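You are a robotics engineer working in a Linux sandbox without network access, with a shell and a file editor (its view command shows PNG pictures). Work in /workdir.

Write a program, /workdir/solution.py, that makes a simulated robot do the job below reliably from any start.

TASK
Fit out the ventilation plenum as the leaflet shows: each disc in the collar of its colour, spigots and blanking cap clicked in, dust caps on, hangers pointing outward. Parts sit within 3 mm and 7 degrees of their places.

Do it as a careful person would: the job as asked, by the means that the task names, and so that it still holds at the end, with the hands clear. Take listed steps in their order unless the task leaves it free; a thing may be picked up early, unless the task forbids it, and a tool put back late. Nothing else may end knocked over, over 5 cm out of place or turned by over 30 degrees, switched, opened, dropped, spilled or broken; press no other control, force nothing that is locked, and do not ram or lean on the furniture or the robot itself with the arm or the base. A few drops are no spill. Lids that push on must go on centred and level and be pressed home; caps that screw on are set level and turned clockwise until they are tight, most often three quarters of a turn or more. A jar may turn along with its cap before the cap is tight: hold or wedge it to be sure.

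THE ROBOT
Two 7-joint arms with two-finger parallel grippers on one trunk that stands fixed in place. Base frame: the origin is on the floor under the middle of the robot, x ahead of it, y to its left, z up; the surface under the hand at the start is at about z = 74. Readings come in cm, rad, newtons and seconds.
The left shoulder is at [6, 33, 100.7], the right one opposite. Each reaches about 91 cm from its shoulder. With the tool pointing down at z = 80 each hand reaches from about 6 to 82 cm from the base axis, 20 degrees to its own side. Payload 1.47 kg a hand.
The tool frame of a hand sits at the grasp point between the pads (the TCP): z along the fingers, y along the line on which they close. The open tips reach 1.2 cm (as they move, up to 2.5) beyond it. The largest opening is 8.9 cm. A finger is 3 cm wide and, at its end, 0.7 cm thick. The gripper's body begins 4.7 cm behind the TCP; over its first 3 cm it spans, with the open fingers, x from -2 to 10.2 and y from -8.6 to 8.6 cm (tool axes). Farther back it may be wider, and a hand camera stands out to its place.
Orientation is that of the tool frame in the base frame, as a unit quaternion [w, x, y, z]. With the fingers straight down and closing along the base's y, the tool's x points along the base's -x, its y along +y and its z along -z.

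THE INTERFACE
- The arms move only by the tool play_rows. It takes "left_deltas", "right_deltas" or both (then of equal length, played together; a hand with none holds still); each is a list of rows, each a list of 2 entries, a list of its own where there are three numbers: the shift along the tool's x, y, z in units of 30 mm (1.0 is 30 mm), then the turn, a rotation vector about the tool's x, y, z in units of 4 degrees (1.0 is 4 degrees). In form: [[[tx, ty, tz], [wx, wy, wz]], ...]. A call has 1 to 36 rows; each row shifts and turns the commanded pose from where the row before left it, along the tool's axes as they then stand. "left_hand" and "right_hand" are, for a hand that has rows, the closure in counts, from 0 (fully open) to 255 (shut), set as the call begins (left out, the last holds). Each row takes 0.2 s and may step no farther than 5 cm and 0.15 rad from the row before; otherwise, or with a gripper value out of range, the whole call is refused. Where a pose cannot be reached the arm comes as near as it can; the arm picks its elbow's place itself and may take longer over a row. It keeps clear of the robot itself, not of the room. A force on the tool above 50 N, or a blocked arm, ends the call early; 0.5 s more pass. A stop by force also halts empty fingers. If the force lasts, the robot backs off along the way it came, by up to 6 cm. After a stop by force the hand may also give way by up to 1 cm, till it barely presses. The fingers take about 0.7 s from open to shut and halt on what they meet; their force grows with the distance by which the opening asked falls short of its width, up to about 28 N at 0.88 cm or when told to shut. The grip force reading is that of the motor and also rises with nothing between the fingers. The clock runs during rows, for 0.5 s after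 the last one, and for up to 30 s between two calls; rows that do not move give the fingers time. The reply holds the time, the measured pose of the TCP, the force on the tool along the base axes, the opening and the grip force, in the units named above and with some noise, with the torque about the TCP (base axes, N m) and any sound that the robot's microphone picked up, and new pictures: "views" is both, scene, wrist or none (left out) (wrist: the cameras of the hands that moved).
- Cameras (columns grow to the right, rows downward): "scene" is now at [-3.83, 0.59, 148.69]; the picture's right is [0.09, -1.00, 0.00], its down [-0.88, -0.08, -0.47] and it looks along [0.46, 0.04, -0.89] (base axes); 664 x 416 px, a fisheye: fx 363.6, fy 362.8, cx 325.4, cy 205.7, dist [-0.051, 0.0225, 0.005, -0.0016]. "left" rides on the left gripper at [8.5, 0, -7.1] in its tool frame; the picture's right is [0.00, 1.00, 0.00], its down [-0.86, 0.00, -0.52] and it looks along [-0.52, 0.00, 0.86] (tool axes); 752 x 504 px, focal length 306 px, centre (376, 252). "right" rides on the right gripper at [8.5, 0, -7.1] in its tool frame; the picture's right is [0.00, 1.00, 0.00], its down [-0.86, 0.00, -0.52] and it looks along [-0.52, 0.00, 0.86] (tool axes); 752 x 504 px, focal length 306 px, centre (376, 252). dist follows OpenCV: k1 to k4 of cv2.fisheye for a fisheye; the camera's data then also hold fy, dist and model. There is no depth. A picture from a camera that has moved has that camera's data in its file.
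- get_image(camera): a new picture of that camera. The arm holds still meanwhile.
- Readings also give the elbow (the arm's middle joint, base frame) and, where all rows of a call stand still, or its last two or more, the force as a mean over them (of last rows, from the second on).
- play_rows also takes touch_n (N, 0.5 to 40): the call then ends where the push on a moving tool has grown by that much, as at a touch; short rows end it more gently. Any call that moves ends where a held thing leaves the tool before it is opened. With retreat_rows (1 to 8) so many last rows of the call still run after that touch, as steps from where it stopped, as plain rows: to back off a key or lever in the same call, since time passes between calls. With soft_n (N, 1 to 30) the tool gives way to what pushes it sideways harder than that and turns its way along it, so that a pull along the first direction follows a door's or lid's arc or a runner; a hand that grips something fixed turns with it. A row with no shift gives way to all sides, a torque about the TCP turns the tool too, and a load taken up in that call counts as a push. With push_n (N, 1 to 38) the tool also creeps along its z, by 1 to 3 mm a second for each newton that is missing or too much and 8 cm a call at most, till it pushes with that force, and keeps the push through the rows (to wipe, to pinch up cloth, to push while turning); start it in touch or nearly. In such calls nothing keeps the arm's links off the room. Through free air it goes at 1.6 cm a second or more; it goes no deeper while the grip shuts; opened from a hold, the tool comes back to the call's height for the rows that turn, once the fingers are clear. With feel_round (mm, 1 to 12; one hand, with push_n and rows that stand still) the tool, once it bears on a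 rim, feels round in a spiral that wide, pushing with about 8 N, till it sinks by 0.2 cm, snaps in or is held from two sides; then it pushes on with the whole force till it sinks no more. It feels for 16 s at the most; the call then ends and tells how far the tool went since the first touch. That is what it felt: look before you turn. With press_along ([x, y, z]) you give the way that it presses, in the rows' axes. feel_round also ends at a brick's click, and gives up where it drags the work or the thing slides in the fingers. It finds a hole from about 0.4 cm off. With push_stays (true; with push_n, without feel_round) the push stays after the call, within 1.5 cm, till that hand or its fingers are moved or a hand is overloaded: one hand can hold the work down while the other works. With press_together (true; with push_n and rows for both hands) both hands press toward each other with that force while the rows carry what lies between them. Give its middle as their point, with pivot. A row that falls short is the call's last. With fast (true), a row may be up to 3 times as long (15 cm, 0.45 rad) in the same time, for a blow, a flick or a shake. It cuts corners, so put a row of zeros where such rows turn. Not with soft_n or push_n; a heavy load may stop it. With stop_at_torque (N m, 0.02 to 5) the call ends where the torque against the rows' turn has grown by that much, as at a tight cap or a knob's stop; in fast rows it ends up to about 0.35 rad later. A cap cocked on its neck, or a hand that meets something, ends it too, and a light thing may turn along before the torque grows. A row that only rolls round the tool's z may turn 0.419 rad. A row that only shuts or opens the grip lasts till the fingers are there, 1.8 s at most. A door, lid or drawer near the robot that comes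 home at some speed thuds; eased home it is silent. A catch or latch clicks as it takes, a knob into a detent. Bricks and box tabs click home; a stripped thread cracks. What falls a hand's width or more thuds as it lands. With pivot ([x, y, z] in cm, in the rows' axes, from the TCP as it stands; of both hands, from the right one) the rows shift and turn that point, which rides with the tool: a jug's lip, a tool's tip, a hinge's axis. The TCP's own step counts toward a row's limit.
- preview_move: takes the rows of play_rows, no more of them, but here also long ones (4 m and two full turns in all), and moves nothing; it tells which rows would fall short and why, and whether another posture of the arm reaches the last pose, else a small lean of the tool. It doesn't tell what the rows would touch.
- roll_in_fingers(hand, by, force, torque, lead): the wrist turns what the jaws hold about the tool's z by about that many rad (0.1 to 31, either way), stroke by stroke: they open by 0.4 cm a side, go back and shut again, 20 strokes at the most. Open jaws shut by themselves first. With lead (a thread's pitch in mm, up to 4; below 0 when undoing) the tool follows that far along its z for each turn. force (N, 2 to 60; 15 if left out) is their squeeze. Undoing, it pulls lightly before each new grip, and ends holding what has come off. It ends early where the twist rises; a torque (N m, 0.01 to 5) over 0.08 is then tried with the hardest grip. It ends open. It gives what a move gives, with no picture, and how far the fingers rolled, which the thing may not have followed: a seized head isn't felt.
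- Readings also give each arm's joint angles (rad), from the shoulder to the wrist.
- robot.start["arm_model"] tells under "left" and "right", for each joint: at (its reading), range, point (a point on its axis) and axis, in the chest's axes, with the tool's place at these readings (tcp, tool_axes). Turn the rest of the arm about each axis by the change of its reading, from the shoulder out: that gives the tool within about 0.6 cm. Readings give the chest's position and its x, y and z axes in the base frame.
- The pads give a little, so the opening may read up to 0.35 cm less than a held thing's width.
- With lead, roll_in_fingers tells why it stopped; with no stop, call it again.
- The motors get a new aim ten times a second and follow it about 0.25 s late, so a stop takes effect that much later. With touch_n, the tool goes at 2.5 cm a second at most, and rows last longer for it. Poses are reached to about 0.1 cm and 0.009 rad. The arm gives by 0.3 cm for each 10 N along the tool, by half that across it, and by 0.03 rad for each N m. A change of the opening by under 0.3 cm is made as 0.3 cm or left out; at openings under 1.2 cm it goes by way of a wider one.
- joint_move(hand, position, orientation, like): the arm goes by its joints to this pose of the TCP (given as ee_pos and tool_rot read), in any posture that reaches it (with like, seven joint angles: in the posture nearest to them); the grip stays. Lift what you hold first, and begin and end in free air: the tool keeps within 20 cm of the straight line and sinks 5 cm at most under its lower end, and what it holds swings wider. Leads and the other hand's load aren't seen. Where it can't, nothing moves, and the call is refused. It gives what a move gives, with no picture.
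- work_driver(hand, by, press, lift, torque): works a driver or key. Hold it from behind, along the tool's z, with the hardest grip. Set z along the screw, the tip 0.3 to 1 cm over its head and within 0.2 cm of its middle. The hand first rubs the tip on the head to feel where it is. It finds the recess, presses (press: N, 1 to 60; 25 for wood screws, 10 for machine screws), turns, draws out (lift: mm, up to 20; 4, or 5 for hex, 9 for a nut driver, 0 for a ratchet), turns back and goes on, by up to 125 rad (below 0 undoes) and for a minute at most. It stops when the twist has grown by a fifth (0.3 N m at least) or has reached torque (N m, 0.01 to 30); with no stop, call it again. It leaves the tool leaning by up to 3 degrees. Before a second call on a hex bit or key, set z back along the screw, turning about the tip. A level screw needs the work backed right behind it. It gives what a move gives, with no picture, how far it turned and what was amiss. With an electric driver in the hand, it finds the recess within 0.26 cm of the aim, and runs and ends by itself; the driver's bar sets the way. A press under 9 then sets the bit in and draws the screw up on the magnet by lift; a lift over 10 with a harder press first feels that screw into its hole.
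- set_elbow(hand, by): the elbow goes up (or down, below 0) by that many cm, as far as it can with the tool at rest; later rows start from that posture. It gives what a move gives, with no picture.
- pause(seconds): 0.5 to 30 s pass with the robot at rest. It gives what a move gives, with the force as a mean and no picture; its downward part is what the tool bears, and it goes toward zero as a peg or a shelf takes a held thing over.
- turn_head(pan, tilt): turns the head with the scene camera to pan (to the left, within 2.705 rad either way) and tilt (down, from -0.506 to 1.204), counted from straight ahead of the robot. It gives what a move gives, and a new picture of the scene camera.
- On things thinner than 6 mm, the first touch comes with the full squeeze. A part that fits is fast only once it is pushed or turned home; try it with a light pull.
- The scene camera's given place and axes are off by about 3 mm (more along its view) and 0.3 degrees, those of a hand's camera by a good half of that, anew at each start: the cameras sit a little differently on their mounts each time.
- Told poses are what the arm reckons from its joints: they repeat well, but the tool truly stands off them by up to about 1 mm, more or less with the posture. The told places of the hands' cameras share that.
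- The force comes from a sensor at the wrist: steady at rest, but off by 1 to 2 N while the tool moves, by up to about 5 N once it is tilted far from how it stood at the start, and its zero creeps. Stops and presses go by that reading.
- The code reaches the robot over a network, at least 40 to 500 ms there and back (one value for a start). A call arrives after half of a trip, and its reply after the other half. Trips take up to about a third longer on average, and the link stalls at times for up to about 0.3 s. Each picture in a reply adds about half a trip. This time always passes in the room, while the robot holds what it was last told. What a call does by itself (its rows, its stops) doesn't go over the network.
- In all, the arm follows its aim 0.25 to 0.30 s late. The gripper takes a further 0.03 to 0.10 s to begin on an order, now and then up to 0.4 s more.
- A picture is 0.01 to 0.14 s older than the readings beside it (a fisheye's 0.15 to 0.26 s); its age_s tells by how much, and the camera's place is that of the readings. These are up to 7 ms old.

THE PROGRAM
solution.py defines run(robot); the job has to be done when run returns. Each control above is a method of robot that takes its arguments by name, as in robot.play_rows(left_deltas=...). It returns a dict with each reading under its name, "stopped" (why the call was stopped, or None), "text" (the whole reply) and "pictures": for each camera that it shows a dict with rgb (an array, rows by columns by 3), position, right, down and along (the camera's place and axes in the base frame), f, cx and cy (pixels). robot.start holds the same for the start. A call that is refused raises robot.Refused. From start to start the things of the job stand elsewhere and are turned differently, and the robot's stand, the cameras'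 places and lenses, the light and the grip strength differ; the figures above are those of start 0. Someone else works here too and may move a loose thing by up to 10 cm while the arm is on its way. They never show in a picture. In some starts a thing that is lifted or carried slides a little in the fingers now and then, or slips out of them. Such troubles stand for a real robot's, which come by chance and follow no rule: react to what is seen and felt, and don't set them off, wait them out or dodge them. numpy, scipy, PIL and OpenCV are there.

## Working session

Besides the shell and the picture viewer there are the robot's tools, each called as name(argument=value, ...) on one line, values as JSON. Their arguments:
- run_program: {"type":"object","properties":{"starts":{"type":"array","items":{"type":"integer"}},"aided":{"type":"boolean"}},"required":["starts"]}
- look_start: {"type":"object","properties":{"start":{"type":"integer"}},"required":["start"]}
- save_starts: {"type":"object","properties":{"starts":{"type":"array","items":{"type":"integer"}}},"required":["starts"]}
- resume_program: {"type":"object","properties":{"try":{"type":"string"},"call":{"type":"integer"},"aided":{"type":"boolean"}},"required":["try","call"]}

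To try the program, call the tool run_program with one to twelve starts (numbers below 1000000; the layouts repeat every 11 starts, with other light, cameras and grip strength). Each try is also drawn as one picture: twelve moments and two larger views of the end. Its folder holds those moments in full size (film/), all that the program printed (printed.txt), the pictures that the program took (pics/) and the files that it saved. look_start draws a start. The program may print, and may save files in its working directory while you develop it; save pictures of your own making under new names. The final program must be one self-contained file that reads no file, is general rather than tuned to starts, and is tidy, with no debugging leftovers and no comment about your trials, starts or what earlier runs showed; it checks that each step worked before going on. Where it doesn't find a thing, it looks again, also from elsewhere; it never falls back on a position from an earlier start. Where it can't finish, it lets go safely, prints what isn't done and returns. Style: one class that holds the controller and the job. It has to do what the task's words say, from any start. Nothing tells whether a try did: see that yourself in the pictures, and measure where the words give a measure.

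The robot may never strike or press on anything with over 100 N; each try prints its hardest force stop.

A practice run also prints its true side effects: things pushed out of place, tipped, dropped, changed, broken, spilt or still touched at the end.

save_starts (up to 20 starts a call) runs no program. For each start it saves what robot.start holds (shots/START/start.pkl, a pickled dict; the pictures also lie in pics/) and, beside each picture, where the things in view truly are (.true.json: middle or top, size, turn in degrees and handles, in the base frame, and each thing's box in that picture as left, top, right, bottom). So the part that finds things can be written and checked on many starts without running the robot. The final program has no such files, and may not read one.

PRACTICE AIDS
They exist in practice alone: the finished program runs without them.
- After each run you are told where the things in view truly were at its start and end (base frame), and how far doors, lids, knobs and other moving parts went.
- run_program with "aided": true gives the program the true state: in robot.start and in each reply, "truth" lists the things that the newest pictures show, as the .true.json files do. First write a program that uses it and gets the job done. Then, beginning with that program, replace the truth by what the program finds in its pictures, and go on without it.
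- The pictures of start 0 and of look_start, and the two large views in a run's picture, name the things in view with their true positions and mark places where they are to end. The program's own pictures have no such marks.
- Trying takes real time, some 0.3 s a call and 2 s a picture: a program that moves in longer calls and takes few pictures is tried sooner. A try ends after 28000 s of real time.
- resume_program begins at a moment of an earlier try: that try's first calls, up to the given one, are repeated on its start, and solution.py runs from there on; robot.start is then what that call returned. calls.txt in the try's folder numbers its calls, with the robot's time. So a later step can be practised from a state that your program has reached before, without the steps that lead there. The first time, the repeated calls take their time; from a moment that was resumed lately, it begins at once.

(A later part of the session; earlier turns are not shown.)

```bash
cd /workdir && ls && wc -l src/* && cat mk.sh && cat ed.py && cat src/00_head* src/10_shapes*
```

```text
__pycache__
base.py
bench.py
cal0.pkl
cal0L.npy
dbg.py
dv.py
e1.py
e2.py
ed.py
exp.py
exp_drop.py
fall.py
held.py
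kin.py
lib.py
mg.py
mk.sh
mont.py
o0.txt
o1.txt
pics
runs
shots
sm.py
solution.py
src
src_v1
src_v2
src_v3
start0
t1.py
t10.py
t11.py
t12.py
t2.py
t3.py
t4.py
t5.py
t6.py
t7.py
t8.py
t9.py
tplan.py
u1.py
u10.py
u11.py
u12.py
u13.py
u14.py
u2.py
u3.py
u4.py
u5.py
u6.py
u7.py
u8.py
u9.py
v
v.png
v0.png
v1.png
w0.pkl
w1.pkl
w10.pkl
w2.pkl
w3.pkl
w4.pkl
w5.pkl
w6.pkl
w7.pkl
w8.pkl
w9.pkl
  100 src/00_head.py
  249 src/10_shapes.py
  265 src/20_vision.py
  206 src/30_maps.py
   92 src/40_arm.py
  611 src/50_job.py
 1523 total
#!/bin/bash
# mk.sh [final | resume-state-file]
cd /workdir
if [ "$1" = final ]; then cat src/*.py > solution.py; else cat src/*.py dbg.py > solution.py; [ -n "$1" ] && sed -i "s#^RESUME = None#RESUME = '$(realpath $1)'#" solution.py; fi
python3 -m py_compile solution.py && echo built
def sub(f,a,b,n=1):
    s=open(f).read();assert s.count(a)>=1,(f,a);assert n==0 or s.count(a)==1,('many',f,a);open(f,'w').write(s.replace(a,b))
def between(f,a,b,new):
    s=open(f).read();i=s.index(a);j=s.index(b,i) if b else len(s);open(f,'w').write(s[:i]+new+s[j:])
H,S,V,M,A,J=['src/'+n for n in ('00_head.py','10_shapes.py','20_vision.py','30_maps.py','40_arm.py','50_job.py')]
"""Fit out the ventilation plenum in the leaflet's order: hangers, discs, blanking cap, spigots, dust caps.

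Parts are found by colour and measured by fitting their outlines to the hand cameras' pictures.
Grasps are planned against a height map of the bench and the arms' kinematics.
Lengths are in cm, forces in N and angles in degrees; joint angles and rotation vectors are in rad.
"""
import itertools
import math
import re
from functools import lru_cache
from types import SimpleNamespace as Record

import cv2
import numpy as np

cv2.setNumThreads(1)


# ---------------------------------------------------------------- poses (4 x 4 matrices)

UP = np.array([0.0, 0.0, 1.0])


def pose(position=(0, 0, 0), turn=(0, 0, 0)):
    """Pose from a position and either a rotation vector or a rotation matrix."""
    turn = np.asarray(turn, float)
    T = np.eye(4)
    T[:3, :3] = turn if turn.ndim == 2 else cv2.Rodrigues(turn)[0]
    T[:3, 3] = position
    return T


def spin(axis, degrees):
    return pose(turn=np.eye(3)["xyz".index(axis)] * math.radians(degrees))


def inverse(T):
    return pose(-T[:3, 3] @ T[:3, :3], T[:3, :3].T)


def apply(T, points):
    """Points moved by a pose, or by each of a stack of poses."""
    points = np.asarray(points, float)
    if T.ndim == 2:
        return points @ T[:3, :3].T + T[:3, 3]
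    return points @ T[:, :3, :3].transpose(0, 2, 1) + T[:, None, :3, 3]


def lifted(T, height):
    return pose(UP * height) @ T


def turn_of(T):
    return cv2.Rodrigues(np.ascontiguousarray(T[:3, :3]))[0].ravel()


def from_quaternion(position, quaternion):
    axis = np.array(quaternion[1:], float)
    return pose(position, 2 * math.atan2(np.linalg.norm(axis), quaternion[0]) * unit(axis))


def quaternion_of(T):
    half = np.linalg.norm(turn_of(T)) / 2
    return [math.cos(half), *(math.sin(half) * unit(turn_of(T))).tolist()]


def turn_between(A, B):
    return math.degrees(np.linalg.norm(turn_of(inverse(A) @ B)))


def tilt_of(T):
    return math.degrees(math.acos(np.clip(T[2, 2], -1, 1)))


def gap(A, B):
    """Level distance between the origins of two poses."""
    return float(np.linalg.norm(A[:2, 3] - B[:2, 3]))


def stepped(T, step, frame):
    """The pose shifted by step[:3] and turned by step[3:], both in the given frame."""
    return frame @ pose(step[:3], step[3:]) @ inverse(frame) @ T


def unit(vectors):
    return vectors / np.maximum(np.linalg.norm(vectors, axis=-1, keepdims=True), 1e-9)


def grid(*axes):
    return np.stack(np.meshgrid(*axes, indexing="ij"), -1).reshape(-1, len(axes)).astype(float)


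def span(limit, step):
    """Evenly spaced values from -limit to limit."""
    return np.linspace(-limit, limit, 2 * round(limit / step) + 1)


def circle(radius, count, height=0.0):
    angles = np.arange(count) * 2 * np.pi / count
    return np.column_stack([radius * np.cos(angles), radius * np.sin(angles), np.full(count, height)])


# ---------------------------------------------------------------- shapes

def edge_samples(points, tangents, one_face, other_face):
    """Points on edges, each with its tangent and the normals of the two faces that meet there."""
    return np.stack(np.broadcast_arrays(points, tangents, one_face, other_face), 1)


def block(x, y, z, spacing=0.35):
    ends = np.sort(np.array([x, y, z], float))
    axes, edges = np.eye(3), []
    for a, b, c in ((0, 1, 2), (1, 2, 0), (2, 0, 1)):
        length = ends[a, 1] - ends[a, 0]
        count = max(1, round(length / spacing))
        run = np.outer(ends[a, 0] + (np.arange(count) + 0.5) * length / count, axes[a])
        for i, j in itertools.product((0, 1), repeat=2):
            points = run + ends[b, i] * axes[b] + ends[c, j] * axes[c]
            edges.append(edge_samples(points, axes[a], axes[b] * (2 * i - 1), axes[c] * (2 * j - 1)))
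    return Record(edges=np.concatenate(edges), corners=grid(*ends), ends=ends, radii=None)


def tube(outer, inner, z, centre=(0, 0), sides=48, spacing=0.4):
    radial, middle = circle(1, sides), np.array([*centre, 0.0])
    around = np.cross(UP, radial)
    edges = [edge_samples(middle + radius * radial + height * UP, around, side * radial, end * UP)
             for radius, side in ((outer, 1), (inner, -1)) if radius for height, end in zip(z, (-1, 1))]
    facet = around * math.tan(math.pi / sides)
    edges += [edge_samples(middle + outer * radial + height * UP, UP, radial - facet, radial + facet)
              for height in np.arange(z[0] + spacing, z[1] - spacing / 2, spacing)]
    ends = np.array([(c - outer, c + outer) for c in centre] + [z])
    corners = np.concatenate([middle + circle(outer, 24, height) for height in z])
    return Record(edges=np.concatenate(edges), corners=corners, ends=ends, radii=(outer, inner))


def marking(points, tangents):
    """A line on a surface, which shows from every side."""
    return edge_samples(points, tangents, UP, -UP)


def ring(radius, count, centre):
    return marking(circle(radius, count) + centre, np.cross(UP, circle(1, count)))


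def shape(*solids, markings=()):
    corners = np.concatenate([solid.corners for solid in solids])
    middle = (corners.min(0) + corners.max(0)) / 2
    return Record(solids=solids, edges=np.concatenate([solid.edges for solid in solids] + list(markings)),
                  corners=corners, middle=middle, radius=np.linalg.norm(corners - middle, axis=1).max())


def middle_of(thing):
    return apply(thing.pose, thing.body.middle)


def hidden(body, T, points, eye, margin):
    """Which points a shape at a pose, grown by a margin, hides from the eye."""
    points, eye = apply(inverse(T), points), apply(inverse(T), eye)
    rays = eye - points + 1e-9
    covered = np.zeros(len(points), bool)
    for solid in body.solids:
        low, high = (solid.ends[:, 0] - margin - points) / rays, (solid.ends[:, 1] + margin - points) / rays
        enter, leave = np.minimum(low, high).max(1).clip(min=0), np.maximum(low, high).min(1).clip(max=1)
        if solid.radii is None:
            covered |= enter < leave
            continue
        offset, run = points[:, :2] - solid.ends[:2].mean(1), (rays[:, :2] ** 2).sum(1)
        nearest = -(offset * rays[:, :2]).sum(1) / run
        miss = (offset ** 2).sum(1) - nearest ** 2 * run
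        outer, bore = (np.sqrt((radius ** 2 - miss).clip(min=0) / run)
                       for radius in (solid.radii[0] + margin, solid.radii[1] and solid.radii[1] - margin))
        enter, leave = np.maximum(enter, nearest - outer), np.minimum(leave, nearest + outer)
        covered |= (enter < leave) & ((enter < nearest - bore) | (leave > nearest + bore))
    return covered


def resting(body, turn, centre):
    """The pose in which a shape, turned so, touches the plane z = 0 with a point of it over the origin."""
    x, y, _ = apply(turn, centre)
    return pose((-x, -y, -apply(turn, body.corners)[:, 2].min())) @ turn


# ---------------------------------------------------------------- the hand

FULL_OPENING = 8.88
CAMERA, CAMERA_SLANT = np.array([8.5, 0.0, -7.1]), 31.1
DOWN = spin("y", 180)


def tip_reach(opening):
    """How far the fingertips stand beyond the TCP; the fingers swing on links."""
    return math.sqrt(5.5 ** 2 - (opening / 2 - 0.9) ** 2) - 2.99


@lru_cache(maxsize=32)
def fingers(narrow, wide):
    """The room that the fingers and the palm take while the opening goes from wide to narrow."""
    tip, solids = tip_reach(narrow), [block((-2.1, 2.1), (-5.1, 5.1), (-7.5, -4.7), 1.0)]
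    for side in (-1, 1):
        for half, inner, outer, back, front in ((1.5, 0, 0.75, 0.9, 0), (1.6, 0, 1.3, 4.0, 0.9),
                                                (1.3, -0.6, 2.4, 5.2, 3.9), (1.0, -0.6, 3.5, 6.4, 5.0),
                                                (1.0, -0.6, 4.2, 9.5, 6.2)):
            solids.append(block((-half, half), (side * (narrow / 2 + inner), side * (wide / 2 + outer)),
                                (tip - back, tip - front), 0.75))
    return shape(*solids)


HOUSING = shape(block((-3.6, 3.6), (-5.2, 5.2), (-15, -7), 1.2), block((-5.4, -3), (-2, 2), (-13, -7.8), 1.2),
                block((6.8, 10.3), (-1.6, 1.6), (-9, -5.4), 0.8), block((3, 7), (-0.7, 0.7), (-11.5, -8), 1.2),
                tube(6, 0, (-32, -15), sides=16, spacing=2.5))


@lru_cache(maxsize=32)
def hand_points(narrow, wide):
    bodies = (fingers(narrow, wide), HOUSING)
    return np.concatenate([body.edges[:, 0] for body in bodies] + [body.corners for body in bodies])


# ---------------------------------------------------------------- the things of the job

BENCH_HEIGHT = 74.0
LID, COLLAR_TOP = 7.5, 8.9
COLLARS = [(0.345 + 4.14 * row, 8.48 * column) for row in (1, -1) for column in (1, 0, -1)]
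PLENUM = shape(block((-9.18, 9.18), (-13.45, 13.45), (0, LID), 0.5),
               *[tube(3.03, 2.64, (LID, COLLAR_TOP), centre) for centre in COLLARS],
               *[tube(2.8, 1.72, (LID - 0.1, LID), centre) for centre in COLLARS],
               *[block((-2.4, 2.4), (side * 13.4, side * 14.6), (2.65, 6.65)) for side in (-1, 1)],
               *[block((end * 9.1, end * 10.8), (side * 6.7, side * 10.7), (0, 1.2), 2)
                 for end in (-1, 1) for side in (-1, 1)])
RACK = shape(block((-3, 3), (-7.5, 7.5), (0, 0.6)),
             *[block((-2.93, 2.93), (y - 1, y + 1), (0.6, 3.1)) for y in (-3, 4.5)])
LEAFLET, LEAFLET_LEAN, LEAFLET_TOP = shape(block((0, 0.05), (-21, 21), (0.5, 30.2), 1.0)), 30, 27
LEAFLET_ROOM = shape(*[block((height / 2 - 0.3, 17), (-21.5, 21.5), (0, height + 2.25), 50)
                       for height in np.arange(0, LEAFLET_TOP, 2.25)])

HOLE_RADII = {"orange": 0.225, "purple": 0.29, "yellow": 0.355, "blue": 0.42, "green": 0.48}
DISCS = {colour: shape(tube(2.5, 0, (0, 0.4)), tube(0.6, 0, (0.4, 2.2), sides=16, spacing=0.7),
                       markings=[ring(radius, 8, hole) for face in (0.01, 0.39) for hole in circle(1.36, 6, face)])
         for colour, radius in HOLE_RADII.items()}
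DISC = DISCS["yellow"]
BLANKING_CAP = shape(tube(2.45, 2.2, (0, 1.0)), tube(3.0, 0, (1.0, 1.4)),
                     block((-1.75, 1.75), (-0.37, 0.37), (1.4, 3.2), 0.5))
SPIGOT = shape(tube(2.45, 2.3, (0, 1.0)), tube(3.05, 2.3, (1.0, 1.4)), tube(2.8, 2.56, (1.4, 5.4)),
               markings=[ring(2.8, 48, height * UP) for height in (4.0, 4.3)])
DUST_CAP = shape(tube(2.4, 2.25, (0, 1.2)), tube(2.9, 0, (1.2, 1.5)),
                 block((-1.72, 1.72), (-0.37, 0.37), (1.5, 3.3), 0.5))
HANGER = shape(block((0, 0.2), (-2, 2), (0.05, 8.5)), block((0, 3), (-2, 2), (8.25, 8.5)),
               tube(0.82, 0, (8.5, 8.7), (1.68, 0), sides=16),
               markings=[marking(grid([0], np.linspace(-1.8, 1.8, 10), [8.5]), (0, 1, 0))])


def rests(body, tilts, period, step, centre=None, height=0.0):
    """Poses in which a shape may lie on the bench: each tilt at headings up to its period."""
    centre = body.middle if centre is None else centre
    return [lifted(resting(body, spin("z", heading) @ spin("y", tilt), centre), height)
            for tilt in tilts for heading in range(0, period, step)]


def tumbles(body, lying, rolls):
    """Poses in which a shape may end after a fall: at all tilts, that of lying over included, and some rolls."""
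    return [resting(body, spin("z", heading) @ spin("y", tilt) @ spin("z", roll), body.middle)
            for tilt in {0, 180, *np.arange(lying % 12, 180, 12)} for roll in rolls
            for heading in np.linspace(0, 360, 1 + round(29 * math.sin(math.radians(tilt))), endpoint=False)]


def grasp(point, lean, bite, width):
    """The tool's pose, leaning about its closing line, with its fingertips bite cm past a point."""
    return pose(point) @ spin("y", lean) @ DOWN @ pose((0, 0, bite - tip_reach(width)))


def grip(width, play, period, choices):
    """Ways to hold a part: for each choice of grasp and cost, a row of the tool poses that its symmetry makes alike."""
    tools = [[spin("z", heading) @ tool for heading in range(0, 360, period)] for tool, _ in choices]
    return Record(width=width, opening=round(width + play, 1), tools=np.array(tools),
                  costs=np.array([cost for _, cost in choices]))


def top_grip(width, floor, bite, period, headings=(0,)):
    """Grasps from above on a knob, rib or tube, best with the fingertips just clear of the plate under it."""
    choices = []
    for lean, heading, spare in itertools.product(range(-30, 31, 10), headings, (0.25, 0.9)):
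        height = floor + spare + 1.5 * abs(math.sin(math.radians(lean))) + bite * math.cos(math.radians(lean))
        choices.append((spin("z", heading) @ grasp((0, 0, height), lean, bite, width),
                        (lean / 18) ** 2 + 4 * (spare - 0.25)))
    return grip(width, 1.3, period, choices)


def rim_grip(width, height, bite, period):
    """Grasps from all sides across a round part's rim, for moving it about."""
    return grip(width, 1.4, period, [(spin("z", heading) @ grasp((0, 0, height), lean, bite, width), 1.0)
                                     for heading in range(0, period, 20) for lean in range(0, 360, 15)])


def hanger_grip(points, leans, bites):
    """Grasps across a hanger's width; the camera is best placed where it sees the back of the plate."""
    return grip(4.0, 1.4, 360, [(grasp(point, -lean, bite, 4.0) @ spin("z", flip),
                                 ((lean - 32) / 30) ** 2 + flip / 120 + (max(bites) - bite))
                                for point in points for lean in leans for bite in bites for flip in (0, 180)])


def straddle(opening):
    """Ways to set one fingertip on a lying hanger's plate and one on its flange, so as to drag it."""
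    choices = []
    for slope, lean, aside in itertools.product((12, 19, 27, 35), (-16, -8, 0, 8, 16), (-0.8, 0, 0.8)):
        on_flange = pose((opening * math.sin(math.radians(slope)), aside, 8.7)) @ spin("y", slope - 90)
        tips = on_flange @ pose((-opening / 2, 0, 1.5 * abs(math.sin(math.radians(lean))))) @ spin("x", lean) @ DOWN
        choices += [(tips @ spin("z", flip) @ pose(-tip_reach(opening) * UP),
                     ((slope - 23) / 12) ** 2 + (lean / 10) ** 2 + abs(aside)) for flip in (90, -90)]
    return grip(opening, 0, 360, choices)


# How each kind of thing is found:
#   bodies: its shape in each colour; probe: the height at which that colour shows;
#   rests: how it may lie, the usual way first; spread: how far from its colour these are centred.
# How it is fitted:
#   grips: the first is for fitting it, the others only for moving it about; lays: how it is put down;
#   seat: its height on the plenum; entry: how deep it goes in; push: the force that takes it home;
#   clicks: whether that is heard.
HANGER_BEND = (0.6, 0, 7.6)
STRADDLE = straddle(4.0)
RACK_KIND = Record(bodies={"wood": RACK}, probe=1.0, spread=-1, rests=rests(RACK, [0], 360, 6))
KINDS = {
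    "hanger": Record(
        bodies={"grey": HANGER}, probe=2.0, spread=0.9,
        rests=rests(HANGER, [71.3, 82, 93], 360, 8, HANGER_BEND) + rests(HANGER, [65], 360, 8, HANGER_BEND, 0.3),
        tumbles=tumbles(HANGER, 90, [0, 90, 180, 270]),
        grips=[hanger_grip([HANGER_BEND], range(12, 53, 5), (0.6, 0.9, 1.2)),
               hanger_grip([(0.3, 0, 8.4), HANGER_BEND, *grid([0.1], [0], [6, 4.5, 3])], range(-180, 180, 15),
                           (0.5, 0.9))],
        period=360, lays=rests(HANGER, [71.3], 360, 30), seat=2.95, entry=3.7, push=5, clicks=False),
    "disc": Record(
        bodies=DISCS, probe=0.4, spread=-1, rests=rests(DISC, [0], 60, 10), tumbles=tumbles(DISC, 136.5, [0, 20, 40]),
        grips=[top_grip(1.2, 0.4, 0.7, 60, range(0, 60, 15))],
        period=60, lays=rests(DISC, [0], 1, 1), seat=LID, entry=1.4, push=6, clicks=False),
    "blanking cap": Record(
        bodies={"black": BLANKING_CAP}, probe=1.4, spread=-1, rests=rests(BLANKING_CAP, [0], 180, 10),
        tumbles=tumbles(BLANKING_CAP, 146, [0, 45, 90, 135]),
        grips=[top_grip(0.8, 1.4, 0.7, 180), rim_grip(6.0, 1.2, 0.4, 180)],
        period=180, lays=rests(BLANKING_CAP, [0], 180, 30), seat=LID + 0.4, entry=1.0, push=36, clicks=True),
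    "spigot": Record(
        bodies={"grey": SPIGOT}, probe=2.5, spread=-1, rests=rests(SPIGOT, [0], 1, 1), tumbles=tumbles(SPIGOT, 94, [0]),
        grips=[top_grip(5.6, 1.4, 1.6, 15), rim_grip(5.6, 3.4, 1.0, 15)],
        period=15, lays=rests(SPIGOT, [0], 1, 1), seat=LID + 0.4, entry=1.0, push=36, clicks=True),
    "dust cap": Record(
        bodies={"red": DUST_CAP}, probe=1.5, spread=-1, rests=rests(DUST_CAP, [0], 180, 10),
        tumbles=tumbles(DUST_CAP, 144, [0, 45, 90, 135]),
        grips=[top_grip(0.8, 1.5, 0.7, 180), rim_grip(5.8, 1.35, 0.4, 180)],
        period=180, lays=rests(DUST_CAP, [0], 180, 30), seat=LID + 4.6, entry=1.2, push=22, clicks=False),
}
```

```bash
cd /workdir && cat src/20_vision*
```

```text
# ---------------------------------------------------------------- pictures

# Hues as log(R / B) and log(G / sqrt(R B)), counted from the hue of the bench top.
HUES = {"bench": (0, 0), "grey": (-0.21, 0), "wood": (0.27, 0.05), "red": (0.75, -0.42), "orange": (0.95, 0.03),
        "yellow": (0.9, 0.42), "green": (-0.28, 0.5), "blue": (-0.9, -0.1), "purple": (-0.47, -0.48)}
CHANNELS = np.array([[1 / 3, 1 / 3, 1 / 3], [1, 0, -1], [-0.5, 1, -0.5]], np.float32)
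SUBLEVELS = 64


def log_levels(colours):
    """Log brightness and the two hues of each pixel."""
    return cv2.transform(np.log(colours / np.float32(SUBLEVELS) + 16), CHANNELS)


def develop(picture, hand, tool, opening, mount):
    """A view: smoothed colours, the strength and direction of edges, the pixels clear of the hand, and the camera."""
    colours = cv2.GaussianBlur(picture["rgb"].astype(np.int16) * SUBLEVELS, (0, 0), 0.7)
    levels = log_levels(colours)
    dx, dy = (cv2.Sobel(levels, cv2.CV_32F, *order, scale=1 / 8) for order in ((1, 0), (0, 1)))
    xx, yy, xy = (cv2.GaussianBlur(np.einsum("ijk,ijk->ij", a, b), (0, 0), 0.7)
                  for a, b in ((dx, dx), (dy, dy), (dx, dy)))
    grain = np.dstack([xx - yy, 2 * xy]) / (xx + yy + 0.03 ** 2)[..., None]
    told = pose(picture["position"], np.array([picture[axis] for axis in ("right", "down", "along")]).T)
    told = pose(told[:3, 3], turn_of(told))
    view = Record(colours=colours, grain=(grain * 127).astype(np.int8), hand=hand, tool=tool, told=told,
                  camera=told @ mount, focal=picture["f"], centre=np.array([picture["cx"], picture["cy"]]) - 0.5)
    view.free = clear_of(view, [apply(tool, np.maximum(solid.corners, (-99, -99, -6)))
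                                for solid in fingers(round(opening, 1), round(opening, 1)).solids], 4)
    return view


def clear_of(view, hulls, margin):
    """The pixels that lie clear, by a margin, of the picture's border and of the hulls of some sets of points."""
    covered = np.ones(view.colours.shape[:2], np.uint8)
    covered[1:-1, 1:-1] = 0
    for corners in hulls:
        cv2.fillConvexPoly(covered, cv2.convexHull(project(view, corners).clip(-9999, 9999).astype(np.int32)), 1)
    return cv2.dilate(covered, np.ones((2 * margin + 1,) * 2, np.uint8)) == 0


def hulls_of(things):
    return [apply(thing.pose, solid.corners) for thing in things for solid in thing.body.solids]


def project(view, points):
    local = apply(inverse(view.camera), points)
    return local[..., :2] / np.maximum(local[..., 2:], 0.1) * view.focal + view.centre


def lookup(image, pixels):
    """The nearest pixels of an image; those outside it come from its border."""
    columns = (pixels[..., 0] + 0.5).clip(0, image.shape[1] - 1).astype(np.intp)
    rows = (pixels[..., 1] + 0.5).clip(0, image.shape[0] - 1).astype(np.intp)
    return image.reshape(-1, *image.shape[2:]).take(rows * image.shape[1] + columns, axis=0)


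def bench_level(views):
    """Brightness and hue of the bench top: the commonest brownish colour in these views."""
    levels = np.concatenate([log_levels(view.colours[::4, ::4])[view.free[::4, ::4]] for view in views])
    level = np.array([0, 0.27, 0])
    for width in (0.15, 0.12, 0.08):
        level = np.median(levels[np.abs(levels[:, 1:] - level[1:]).max(1) < width], axis=0)
    return level


def sort_colours(view, bench):
    """Give each pixel the number of its nearest hue, and its brightness over that of the bench."""
    levels = log_levels(view.colours) - bench.astype(np.float32)
    nearest = np.full(levels.shape[:2], np.inf, np.float32)
    view.hues = np.zeros(levels.shape[:2], np.uint8)
    for number, (a, b) in enumerate(HUES.values()):
        distance = (levels[..., 1] - a) ** 2 + (levels[..., 2] - b) ** 2
        view.hues[distance < nearest] = number
        nearest = np.minimum(nearest, distance)
    view.brightness = (levels[..., 0] * 50).clip(-127, 127).astype(np.int8)


def showing(view, pixels, colour):
    """Which pixels have a colour; black and white are the dark and the bright greys."""
    if colour in HUES:
        return lookup(view.hues, pixels) == list(HUES).index(colour)
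    brightness = lookup(view.brightness, pixels) / 50
    if colour == "white":
        return (showing(view, pixels, "grey") | showing(view, pixels, "bench")) & (brightness > 0.4)
    return showing(view, pixels, "grey") & (brightness < -0.15)


def colour_share(views, points, colour, others=()):
    """For each point, the share of the views that show a colour there; none counts where it shows another thing."""
    agree, seen, hulls = np.zeros(len(points)), np.full(len(points), 1e-6), hulls_of(others)
    for view in views:
        pixels = project(view, points)
        free = lookup(view.free & clear_of(view, hulls, 1), pixels)
        agree += showing(view, pixels, colour) & free
        seen += free
    return agree / seen


def coloured(views, part, others):
    """The share of a part's body, as far as the views show its place, that has the part's colour."""
    body, agree = part.body, [False]
    points = apply(part.pose, body.middle + 0.8 * (body.edges[:, 0] - body.middle))
    for view in views:
        shown = lookup(view.free, project(view, points))
        for other in others:
            shown &= ~hidden(other.body, other.pose, points, view.camera[:3, 3], 0)
        agree.extend(showing(view, project(view, points[shown]), part.colour))
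    return np.mean(agree)


# ---------------------------------------------------------------- outlines

def outline(view, body, T, others=()):
    """The points of a shape's outline that a view shows, and the normals of the outline in the picture."""
    eye = view.camera[:3, 3]
    sight = apply(inverse(T), eye) - body.edges[:, 0]
    edges = body.edges[(body.edges[:, 2] * sight).sum(1) * (body.edges[:, 3] * sight).sum(1) < 0]
    points, tangents = apply(T, edges[:, 0]), edges[:, 1] @ T[:3, :3].T
    shown = lookup(view.free, project(view, points)) & ~hidden(body, T, points, eye, -0.02)
    middle = apply(T, body.middle)
    way = unit(eye - middle)
    for other in others:
        apart = middle_of(other) - middle
        if np.linalg.norm(apart - way * max(apart @ way, 0)) < body.radius + other.body.radius:
            shown &= ~hidden(other.body, other.pose, points, eye, 0.1)
    points, tangents = points[shown], tangents[shown]
    along = unit(project(view, points + 0.01 * tangents) - project(view, points))
    return points, along[:, ::-1] * (1, -1)


def unexplained(view, things):
    """The view without the edges that known things account for."""
    grain = view.grain.copy()
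    for thing in things:
        points, normals = outline(view, thing.body, thing.pose)
        ends = project(view, points)[:, None] + normals[:, None, ::-1] * ((-2, 2), (2, -2))
        cv2.polylines(grain, ends.round().astype(np.int32), False, 0, 3)
    return Record(**{**vars(view), "grain": grain})


def agreement(view, pixels, normals):
    """From -1 to 1: how clearly the picture has an edge with that normal at each pixel."""
    grain = lookup(view.grain, pixels)
    a, b = normals[..., 0], normals[..., 1]
    return grain[..., 0] * ((a * a - b * b) / 127) + grain[..., 1] * (2 * a * b / 127)


def match_shifts(views, body, T, shifts, others=()):
    """For each shift of a shape from a pose, how well its outline lies on edges in the views."""
    total, count = np.zeros(len(shifts)), 30
    for view in views:
        points, normals = outline(view, body, T, others)
        stride = 1 + len(points) * len(shifts) // 100000
        points, normals = points[::stride], normals[::stride]
        total += agreement(view, project(view, points + shifts[:, None]), normals).sum(1) * stride
        count += len(points) * stride
    return total / count


def best_match(views, body, T, frame, turns, shifts, others=(), caution=1):
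    """The pose that suits the views best among some turns and shifts of T in a frame; caution favours small ones."""
    turned = [stepped(T, np.r_[0, 0, 0, np.radians(turn)], frame) for turn in turns]
    shifts = shifts @ frame[:3, :3].T
    scores = np.array([match_shifts(views, body, candidate, shifts, others) for candidate in turned])
    scores -= caution * (0.002 * np.linalg.norm(turns, axis=1)[:, None] + 0.03 * np.linalg.norm(shifts, axis=1))
    turn, shift = np.unravel_index(scores.argmax(), scores.shape)
    return pose(shifts[shift]) @ turned[turn]


def edge_terms(view, body, T, others, reach):
    """Pair the outline's points with picture edges up to reach pixels away.

    Gives the points, how their pixels move across the outline as they move, the misses and the weights.
    """
    points, normals = outline(view, body, T, others)
    if not len(points):
        return Record(points=points, slopes=points, misses=np.zeros(0), weights=np.zeros(0), support=np.zeros(0))
    offsets = np.arange(-reach - 1, reach + 1.1, 0.5)
    probes = project(view, points)[:, None] + normals[:, None] * offsets[:, None]
    profile = cv2.remap(view.colours, probes.astype(np.float32), None, cv2.INTER_LINEAR,
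                        borderMode=cv2.BORDER_REPLICATE) @ CHANNELS.T
    change = np.linalg.norm(profile[:, 2:] - profile[:, :-2], axis=2)
    before, here, after = change[:, :-2], change[:, 1:-1], change[:, 2:]
    clarity = agreement(view, probes[:, 2:-2], normals[:, None]).clip(min=0) * ((here >= before) & (here > after))
    best = np.arange(len(points)), (clarity * np.sqrt(here) * np.exp(-(offsets[2:-2] / reach) ** 2)).argmax(1)
    between = (after - before)[best] / np.maximum((2 * here - before - after)[best], 1e-6) / 4
    misses = offsets[2:-2][best[1]] + between.clip(-0.25, 0.25)
    local = apply(inverse(view.camera), points)
    scale = view.focal / local[:, 2]
    slopes = np.column_stack([normals, -(normals * local[:, :2]).sum(1) / local[:, 2]]) * scale[:, None]
    return Record(points=points, slopes=slopes @ view.camera[:3, :3].T, misses=misses,
                  weights=clarity[best] / (1 + (misses / (0.4 * reach)) ** 2),
                  support=clarity[best] * (np.abs(misses) < 0.8 + 0.04 * scale))


def jacobian(terms, frame):
    """How the outline's pixels move as its points are stepped in a frame."""
    turning = np.cross(terms.points - frame[:3, 3], terms.slopes)
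    return np.hstack([terms.slopes @ frame[:3, :3], turning @ frame[:3, :3]])


def stiffness(slack):
    """The weight of a prior that lets a pose shift by slack[:3] cm and turn by slack[3:] degrees."""
    return 1 / np.maximum(np.r_[slack[:3], np.radians(slack[3:])], 1e-5) ** 2


def fit(views, body, T, slack, others=(), frame=None, reaches=(4, 3, 2, 2, 1.5)):
    """Move a shape from a pose onto the edges in the views; gives the pose and the share of its outline seen."""
    frame = pose(apply(T, body.middle)) if frame is None else frame
    step, prior = np.zeros(6), stiffness(slack)
    for reach in reaches:
        normal, pull, support = np.diag(prior), -prior * step, []
        for view in views:
            terms = edge_terms(view, body, stepped(T, step, frame), others, reach)
            J = jacobian(terms, frame @ pose(step[:3]))
            normal = normal + J.T * terms.weights @ J
            pull = pull + J.T * terms.weights @ terms.misses
            support.extend(terms.support)
        step = step + np.linalg.solve(normal, pull)
    return stepped(T, step, frame), sum(support) / (len(support) + 10)


def laid_flat(kind, body, T, level):
    """The nearest pose in which a thing lies on the bench in its usual way."""
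    up = T[:3, :3] @ kind.rests[0][2, :3]
    turn = unit(np.cross(up, UP)) * math.acos(np.clip(up[2], -1, 1))
    T = stepped(T, np.r_[0, 0, 0, turn], pose(apply(T, body.middle)))
    return lifted(T, level - apply(T, body.corners)[:, 2].min())


def settle(views, kind, body, T, level, others):
    """Fit a thing as lying flat on the bench, unless it clearly fits better propped up; gives pose and support."""
    free = fit(views, body, T, (0.5, 0.5, 0.3, 4, 4, 5), others)
    flat = laid_flat(kind, body, free[0], level)
    if np.abs(flat - free[0]).max() > 2:
        return free
    flat = best_match(views, body, flat, pose(apply(flat, body.middle)), grid([0], [0], span(4, 2)),
                      grid(span(0.6, 0.1), span(0.6, 0.1), [0]), others)
    flat = fit(views, body, flat, (0.5, 0.5, 0.03, 0, 0, 5), others)
    return flat if flat[1] > free[1] - 0.08 else free


def calibrate(views, T, mounts):
    """Fit the plenum's pose and the errors of both cameras' mounts together; gives the pose and the mounts."""
    hands = list(mounts)
    prior = np.concatenate([stiffness((5, 5, 0.03, 0, 0, 10))] + [stiffness((0.03, 0.03, 0.05, 0.04, 0.04, 0.04))] * 2)
    steps = np.concatenate([np.zeros(6)] + [np.r_[mounts[hand][:3, 3], turn_of(mounts[hand])] for hand in hands])
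    steps[2] = T[2, 3] - BENCH_HEIGHT
    start = lifted(T, -steps[2])
    for reach in (7, 6, 5, 4, 3, 2, 2, 1.5):
        normal, pull = np.diag(prior), -prior * steps
        for view in views:
            terms = edge_terms(view, PLENUM, T, (), reach)
            J, column = np.zeros((len(terms.points), 18)), 6 + 6 * hands.index(view.hand)
            J[:, :6], J[:, column:column + 6] = jacobian(terms, T), -jacobian(terms, view.camera)
            normal = normal + J.T * terms.weights @ J
            pull = pull + J.T * terms.weights @ terms.misses
        steps = steps + np.linalg.solve(normal, pull)
        T = start @ pose(steps[:3], steps[3:6])
        mounts = {hand: pose(step[:3], step[3:]) for hand, step in zip(hands, steps[6:].reshape(2, 6))}
        for view in views:
            view.camera = view.told @ mounts[view.hand]
    return T, mounts
```

```bash
cd /workdir && cat src/30_maps* src/40_arm*
```

```text
# ---------------------------------------------------------------- maps of the bench

CELL = 0.3
MAP_ORIGIN, MAP_SIZE = np.array([5.0, -90.0]), (600, 370)


def cells_of(points):
    """Map coordinates, as the column and row of a picture, of points in the base frame."""
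    return (np.asarray(points)[..., :2] - MAP_ORIGIN) / CELL


def points_of(mask, height):
    return np.column_stack([np.column_stack([columns, rows]) * CELL + MAP_ORIGIN, np.full(len(rows), height)])


def paint(image, points, value):
    """Fill the convex hull of points on a map."""
    hull = cv2.convexHull(np.round(cells_of(points) * 16).astype(np.int32))
    return cv2.fillConvexPoly(image, hull, float(value), shift=4)


def region(points):
    return paint(np.zeros(MAP_SIZE, np.uint8), points, 1) > 0


def brush(radius):
    return cv2.getStructuringElement(cv2.MORPH_ELLIPSE, (2 * round(radius / CELL) + 1,) * 2)


def grown(mask, radius):
    """A mask grown by a radius, or shrunk if that is negative."""
    return (cv2.dilate if radius > 0 else cv2.erode)(mask.astype(np.uint8), brush(abs(radius))) > 0


def around(point, radius):
    return region(circle(radius, 32) + point)


def patches(mask):
    """The connected parts of a mask, the largest first."""
    _, labels, stats, _ = cv2.connectedComponentsWithStats(mask.astype(np.uint8))
    return (labels == number + 1 for number in np.argsort(-stats[1:, cv2.CC_STAT_AREA]))


def colour_map(views, colour, area, height, others=()):
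    shares = np.zeros(MAP_SIZE, np.float32)
    shares[area] = colour_share(views, points_of(area, height), colour, others)
    return shares


def height_map(things, ground, omit=None):
    """The ground raised to the tops of the things' solids, without the round solids that are centred on omit."""
    heights = np.zeros(MAP_SIZE, np.float32)
    for corners in sorted(hulls_of(things), key=lambda corners: corners[:, 2].max()):
        if omit is None or len(corners) == 8 or np.linalg.norm(corners.mean(0)[:2] - omit[:2, 3]) > 0.5:
            paint(heights, corners, corners[:, 2].max())
    return np.maximum(heights, ground)


def widened(heights, margin):
    return cv2.dilate(heights, brush(margin))


def headroom(heights, tools, points):
    """For each pose, how far the lowest of the points that ride with it stands over a height map."""
    room = []
    for first in range(0, len(tools), 100):
        moved = apply(tools[first:first + 100], points)
        room.extend((moved[..., 2] - lookup(heights, cells_of(moved))).min(1))
    return np.array(room)


# ---------------------------------------------------------------- finding things

def find_plenum(views):
    """The plenum's pose from its pattern of coloured collars, or None."""
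    area = region(grid((20, 95), (-55, 55)))
    shares = [colour_map(views, colour, area, BENCH_HEIGHT + COLLAR_TOP - 0.4) for colour in DISCS]
    ring = brush(3.1).astype(np.float32)
    ring[3:-3, 3:-3] -= brush(2.2)
    rings = np.max([cv2.filter2D(share, -1, ring / ring.sum()) for share in shares], axis=0)
    places = points_of(grown(rings > 0.25, 12) & area, BENCH_HEIGHT)
    if not len(places):
        return None
    found = []
    for heading in range(-88, 90, 4):
        offsets = apply(spin("z", heading), [(*centre, 0) for centre in COLLARS])
        score = lookup(rings, cells_of(places[:, None] + offsets)).sum(1)
        found.append((score.max(), pose(places[score.argmax()]) @ spin("z", heading)))
    T = max(found, key=lambda item: item[0])[1]
    T, support = fit(views, PLENUM, T, (1, 1, 0.1, 0, 0, 3), reaches=(8, 6, 6, 5, 5, 4))
    return T if support > 0.2 else None


def collar_colours(views, plenum):
    """The colour of each collar."""
    colours = [*DISCS, "black"]
    rims = [apply(plenum, circle(2.85, 24, COLLAR_TOP) + (*centre, 0)) for centre in COLLARS]
    shares = [{colour: colour_share(views, rim, colour).mean() for colour in colours} for rim in rims]
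    return max(itertools.permutations(colours), key=lambda order: sum(map(dict.get, shares, order)))


def find_bench(views, plenum):
    """The bench top: the rectangle, square to the plenum, as far as the bench's colour goes."""
    xs, ys = np.arange(-40, 45, 0.5), np.arange(-70, 70, 0.5)
    top = colour_share(views, apply(plenum, grid(xs, ys, [0])), "bench").reshape(len(xs), -1) > 0.55

    def extent(places, filled):
        gaps = np.r_[places[0], places[(filled < 0.25) & (np.abs(places) > 19)], places[-1]]
        return gaps[gaps < 0].max(), gaps[gaps > 0].min()
    return region(apply(plenum, grid(extent(xs, top[:, np.abs(ys) < 55].mean(1)),
                                     extent(ys, top[np.abs(xs) < 18].mean(0)), [0])))


def find_leaflet(views, area, plenum):
    """The pose of the middle of the leaflet's foot, or None."""
    level = plenum.pose[2, 3]
    white = grown(grown(colour_map(views, "white", area, level, [plenum]) > 0.6, -0.6), 0.6)
    core = grown(grown(white, 4), -6)
    if not core.any():
        return None
    sheet = points_of(grown(next(patches(core)), 4.5) & white, level)

    def foot(heading):
        local = apply(spin("z", -heading), sheet)
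        return local[local[:, 0] < np.percentile(local[:, 0], 0.5) + 2]
    heading = max(range(-25, 26), key=lambda heading: len(foot(heading)))
    T = spin("z", heading) @ pose(foot(heading).mean(0) - (1, 0, 0))
    shifts = grid(span(1.5, 0.3), span(10, 0.3), [0]) @ T[:3, :3].T
    T = pose(shifts[match_shifts(views, LEAFLET, T @ spin("y", LEAFLET_LEAN), shifts).argmax()]) @ T
    leaning, _ = fit(views, LEAFLET, T @ spin("y", LEAFLET_LEAN), (1, 1, 0.1, 0, 0, 3), (), T, (8, 6, 4, 3, 2))
    return leaning @ spin("y", -LEAFLET_LEAN)


def clearest(views, point, others, count):
    """The nearest few views that show a point."""
    def shows(view):
        eye = view.camera[:3, 3]
        return lookup(view.free, project(view, point)) and not any(
            hidden(other.body, other.pose, point[None], eye, 0)[0] for other in others)
    return sorted(filter(shows, views), key=lambda view: np.linalg.norm(view.camera[:3, 3] - point))[:count]


def find_things(views, kind, colour, area, level, others):
    """Fitted poses and their support for the things of a kind and colour in an area, the best first."""
    tinted = colour_map(views, colour, area, level + kind.probe, others) > 0.4
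    tinted = grown(tinted, 0.3) & grown(grown(tinted, -0.3), 0.6)
    body, found = kind.bodies[colour], []
    for patch in patches(grown(grown(tinted, 2), kind.spread - 2) & area):
        places = points_of(patch, level)
        middle = places[np.linalg.norm(places - places.mean(0), axis=1).argmin()]
        near = clearest(views, middle + UP * kind.probe, others, 4)
        if not near:
            continue
        scores = np.array([match_shifts(near, body, pose(middle) @ rest, places - middle) for rest in kind.rests])
        while scores.max() > 0.18:
            rest, place = np.unravel_index(scores.argmax(), scores.shape)
            found.append(settle(near, kind, body, pose(places[place]) @ kind.rests[rest], level, others))
            scores[:, np.linalg.norm(places - places[place], axis=1) < 4] = 0
    tops = cv2.erode(height_map(others, np.float32(level + 0.3)), brush(0.6))
    return sorted((item for item in found if headroom(tops, item[0][None], body.edges[:, 0])[0] > -1),
                  key=lambda item: -item[1])


def tiles(places):
    """Places in groups that are small enough to be seen alike."""
    while len(places):
        middle = places[np.linalg.norm(places - places[0], axis=1) < 6.5].mean(0)
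        near = np.linalg.norm(places - middle, axis=1) < 6.5
        yield places[near]
        places = places[~near]


def find_fallen(views, kind, colour, area, level, others, perched):
    """Fitted poses and their support for parts that lie in any way: on the bench, or perched on other things."""
    body, found = kind.bodies[colour], []
    tops = height_map([other for other in others if other.body is not LEAFLET_ROOM], np.float32(level))
    area = area & (height_map(others, tops) == tops) & ((tops > level) | (not perched))
    if perched:
        alike = [other for other in others if getattr(other, "colour", None) == colour]
        tinted = colour_map(views, colour, area, tops[area] + 1, alike) > 0.6
    else:
        tinted = colour_map(views, colour, area, level + 1.5, others) > 0.4
    tinted = grown(grown(grown(tinted, 0.6), -1.2), 1.8) & (np.indices(MAP_SIZE).sum(0) % 2 == 0)
    views, under = [unexplained(view, others) for view in views], cv2.erode(tops, brush(0.3))
    for places in tiles(points_of(tinted, 0)):
        middle = places.mean(0) + UP * (np.median(lookup(tops, cells_of(places))) if perched else level)
        near, guesses = clearest(views, middle + 2.5 * UP, others, 3), []
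        if len(near) < 1 + perched:
            continue
        for rest in kind.tumbles:
            points = apply(rest, body.edges[::5, 0])
            heights = (lookup(under, cells_of(places[:, None] + points)) - points[:, 2]).max(1) if perched else level
            spots = places + np.outer(heights, UP)
            scores = match_shifts(near, body, pose(middle) @ rest, spots - middle)
            guesses.append((scores.max(), pose(spots[scores.argmax()]) @ rest))
        for _, T in sorted(guesses, key=lambda guess: -guess[0])[:30]:
            for slack in ((0.3, 0.3, 0.02, 0.3, 0.3, 6), (0.5, 0.5, 0.3, 6, 6, 6)):
                T, support = fit(near, body, T, slack, others, reaches=(3, 2, 2, 1.5))
                sunk = level - apply(T, body.corners)[:, 2].min()
                if sunk < 0.3 and -1.6 < headroom(under, T[None], body.corners)[0] < 0.6:
                    found.append((T, support))
    return found


# ---------------------------------------------------------------- the arms

SIDES = {"left": 1, "right": -1}


def arm_model(start, hand):
    """An arm's joints and tool in the base frame, as they stand at the joint angles of the start."""
    model, chest = start["arm_model"][hand], pose(start["chest position"], np.transpose(start["chest axes"]))
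    points, axes = apply(chest, model["point"]), unit(np.array(model["axis"]) @ chest[:3, :3].T)
    twists = np.zeros((7, 4, 4))
    twists[:, :3, :3], twists[:, :3, 3] = np.cross(np.eye(3), axes[:, None]), np.cross(points, axes)
    tool = chest @ pose(model["tcp"], turn_of(np.transpose(model["tool_axes"])))
    return Record(at=np.array(model["at"]), points=points, axes=axes, twists=twists, tool=tool,
                  roll_sense=np.sign(axes[6] @ tool[:3, 2]))


def postures(arm, tools):
    """Joint angles with the elbow up for a stack of tool poses, and how far each pose is missed."""
    used = [0, 1, 3, 4, 5]
    angles = np.tile([0, 0.2, 0, 1.7, 0, 1.2, 0], (len(tools), 1))
    wrist = tools[:, :3, 3] - 20 * tools[:, :3, 2] - arm.points[0]
    angles[:, 0] = arm.axes[0, 2] * np.arctan2(wrist[:, 1], wrist[:, 0])
    for _ in range(10):
        links = [np.tile(np.eye(4), (len(tools), 1, 1))]
        for twist, change in zip(arm.twists, (angles - arm.at).T[..., None, None]):
            links.append(links[-1] @ (np.eye(4) + np.sin(change) * twist + (1 - np.cos(change)) * (twist @ twist)))
        reached = links[7] @ arm.tool
        axes = np.stack([links[joint][:, :3, :3] @ arm.axes[joint] for joint in used], 1)
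        levers = reached[:, None, :3, 3] - np.hstack([apply(links[joint], arm.points[[joint]]) for joint in used])
        J = np.concatenate([np.cross(axes, levers), 20 * np.cross(axes, reached[:, None, :3, 2])], 2)
        miss = np.hstack([(tools - reached)[:, :3, 3], 20 * (tools - reached)[:, :3, 2]])
        steps = np.linalg.solve(J @ J.transpose(0, 2, 1) + np.eye(5), J @ miss[..., None])
        angles[:, used] += steps[..., 0].clip(-0.5, 0.5)
        angles[:, 3] = angles[:, 3].clip(min=0.45)
    sine, cosine = ((tools[:, :3, 0] * reached[:, :3, axis]).sum(1) for axis in (1, 0))
    angles[:, 6] = arm.roll_sense * np.arctan2(sine, cosine)
    return angles, np.linalg.norm(miss, axis=1)


def strain(arm, tools):
    """How awkward each tool pose is for an arm; infinite where it is out of reach."""
    angles, miss = postures(arm, tools)
    _, shoulder, _, elbow, twist, wrist, roll = angles.T
    reached = ((miss < 0.1) & (shoulder > -1.1) & (elbow > 0.55) & (elbow < 2.95)
               & (np.abs(twist) < 1.3) & (wrist > 0.3) & (np.abs(roll) < 2.85))
    return np.where(reached, (roll / 2.6) ** 4 + (twist / 1.3) ** 4 + ((elbow - 1.8) / 1.2) ** 4, np.inf)


def within_reach(arm, tools):
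    """The poses, each drawn toward the shoulder as far as the arm needs to reach it."""
    tools, far = tools.copy(), np.arange(len(tools))
    for _ in range(30):
        far = far[postures(arm, tools[far])[0][:, 3] < 0.52]
        if not len(far):
            break
        tools[far, :2, 3] += 0.4 * unit(arm.points[0, :2] - tools[far, :2, 3])
    return tools


def way_between(A, B, roll=0.0, count=90):
    """Poses along the straight line from A to B, with the wrist rolling by so many rad on the way."""
    swing = turn_of(B @ pose(turn=-roll * UP) @ inverse(A))
    way = np.array([pose(turn=share * swing) @ A @ pose(turn=share * roll * UP) for share in np.linspace(0, 1, count)])
    way[:, :3, 3] = np.linspace(A[:3, 3], B[:3, 3], count)
    return way


def arched(way, levels):
    """A way raised, in one gentle arch, to at least these heights of the tool."""
    apart = np.linalg.norm(way[:, None, :2, 3] - way[:, :2, 3], axis=2)
    levels = (np.maximum(levels, way[:, 2, 3]) - 0.6 * apart).max(1)
    way = way.copy()
    way[:, 2, 3] = np.minimum(np.maximum.accumulate(levels), np.maximum.accumulate(levels[::-1])[::-1])
    return way


def eased(way, pace):
    """The poses of a way at which fast rows end, so that the tool starts and stops gently."""
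    shifts = np.linalg.norm(np.diff(way[:, :3, 3], axis=0), axis=1)
    turns = np.linalg.norm(np.diff(way[:, :3, :3], axis=0), axis=(1, 2)) / math.sqrt(2)
    done = np.r_[0, np.cumsum(np.maximum(shifts / 6, turns / 0.24)) / pace]
    if done[-1] < 0.003:
        return []
    shares = np.linspace(0, 1, math.ceil(done[-1] + 0.8) + 1)[1:]
    return list(way[np.searchsorted(done, (3 - 2 * shares) * shares ** 2 * done[-1] - 1e-9)])


def rows_along(way):
    steps = [inverse(A) @ B for A, B in zip(way, way[1:])]
    return [[(step[:3, 3] / 3).tolist(), (np.degrees(turn_of(step)) / 4).tolist()] for step in steps]
```

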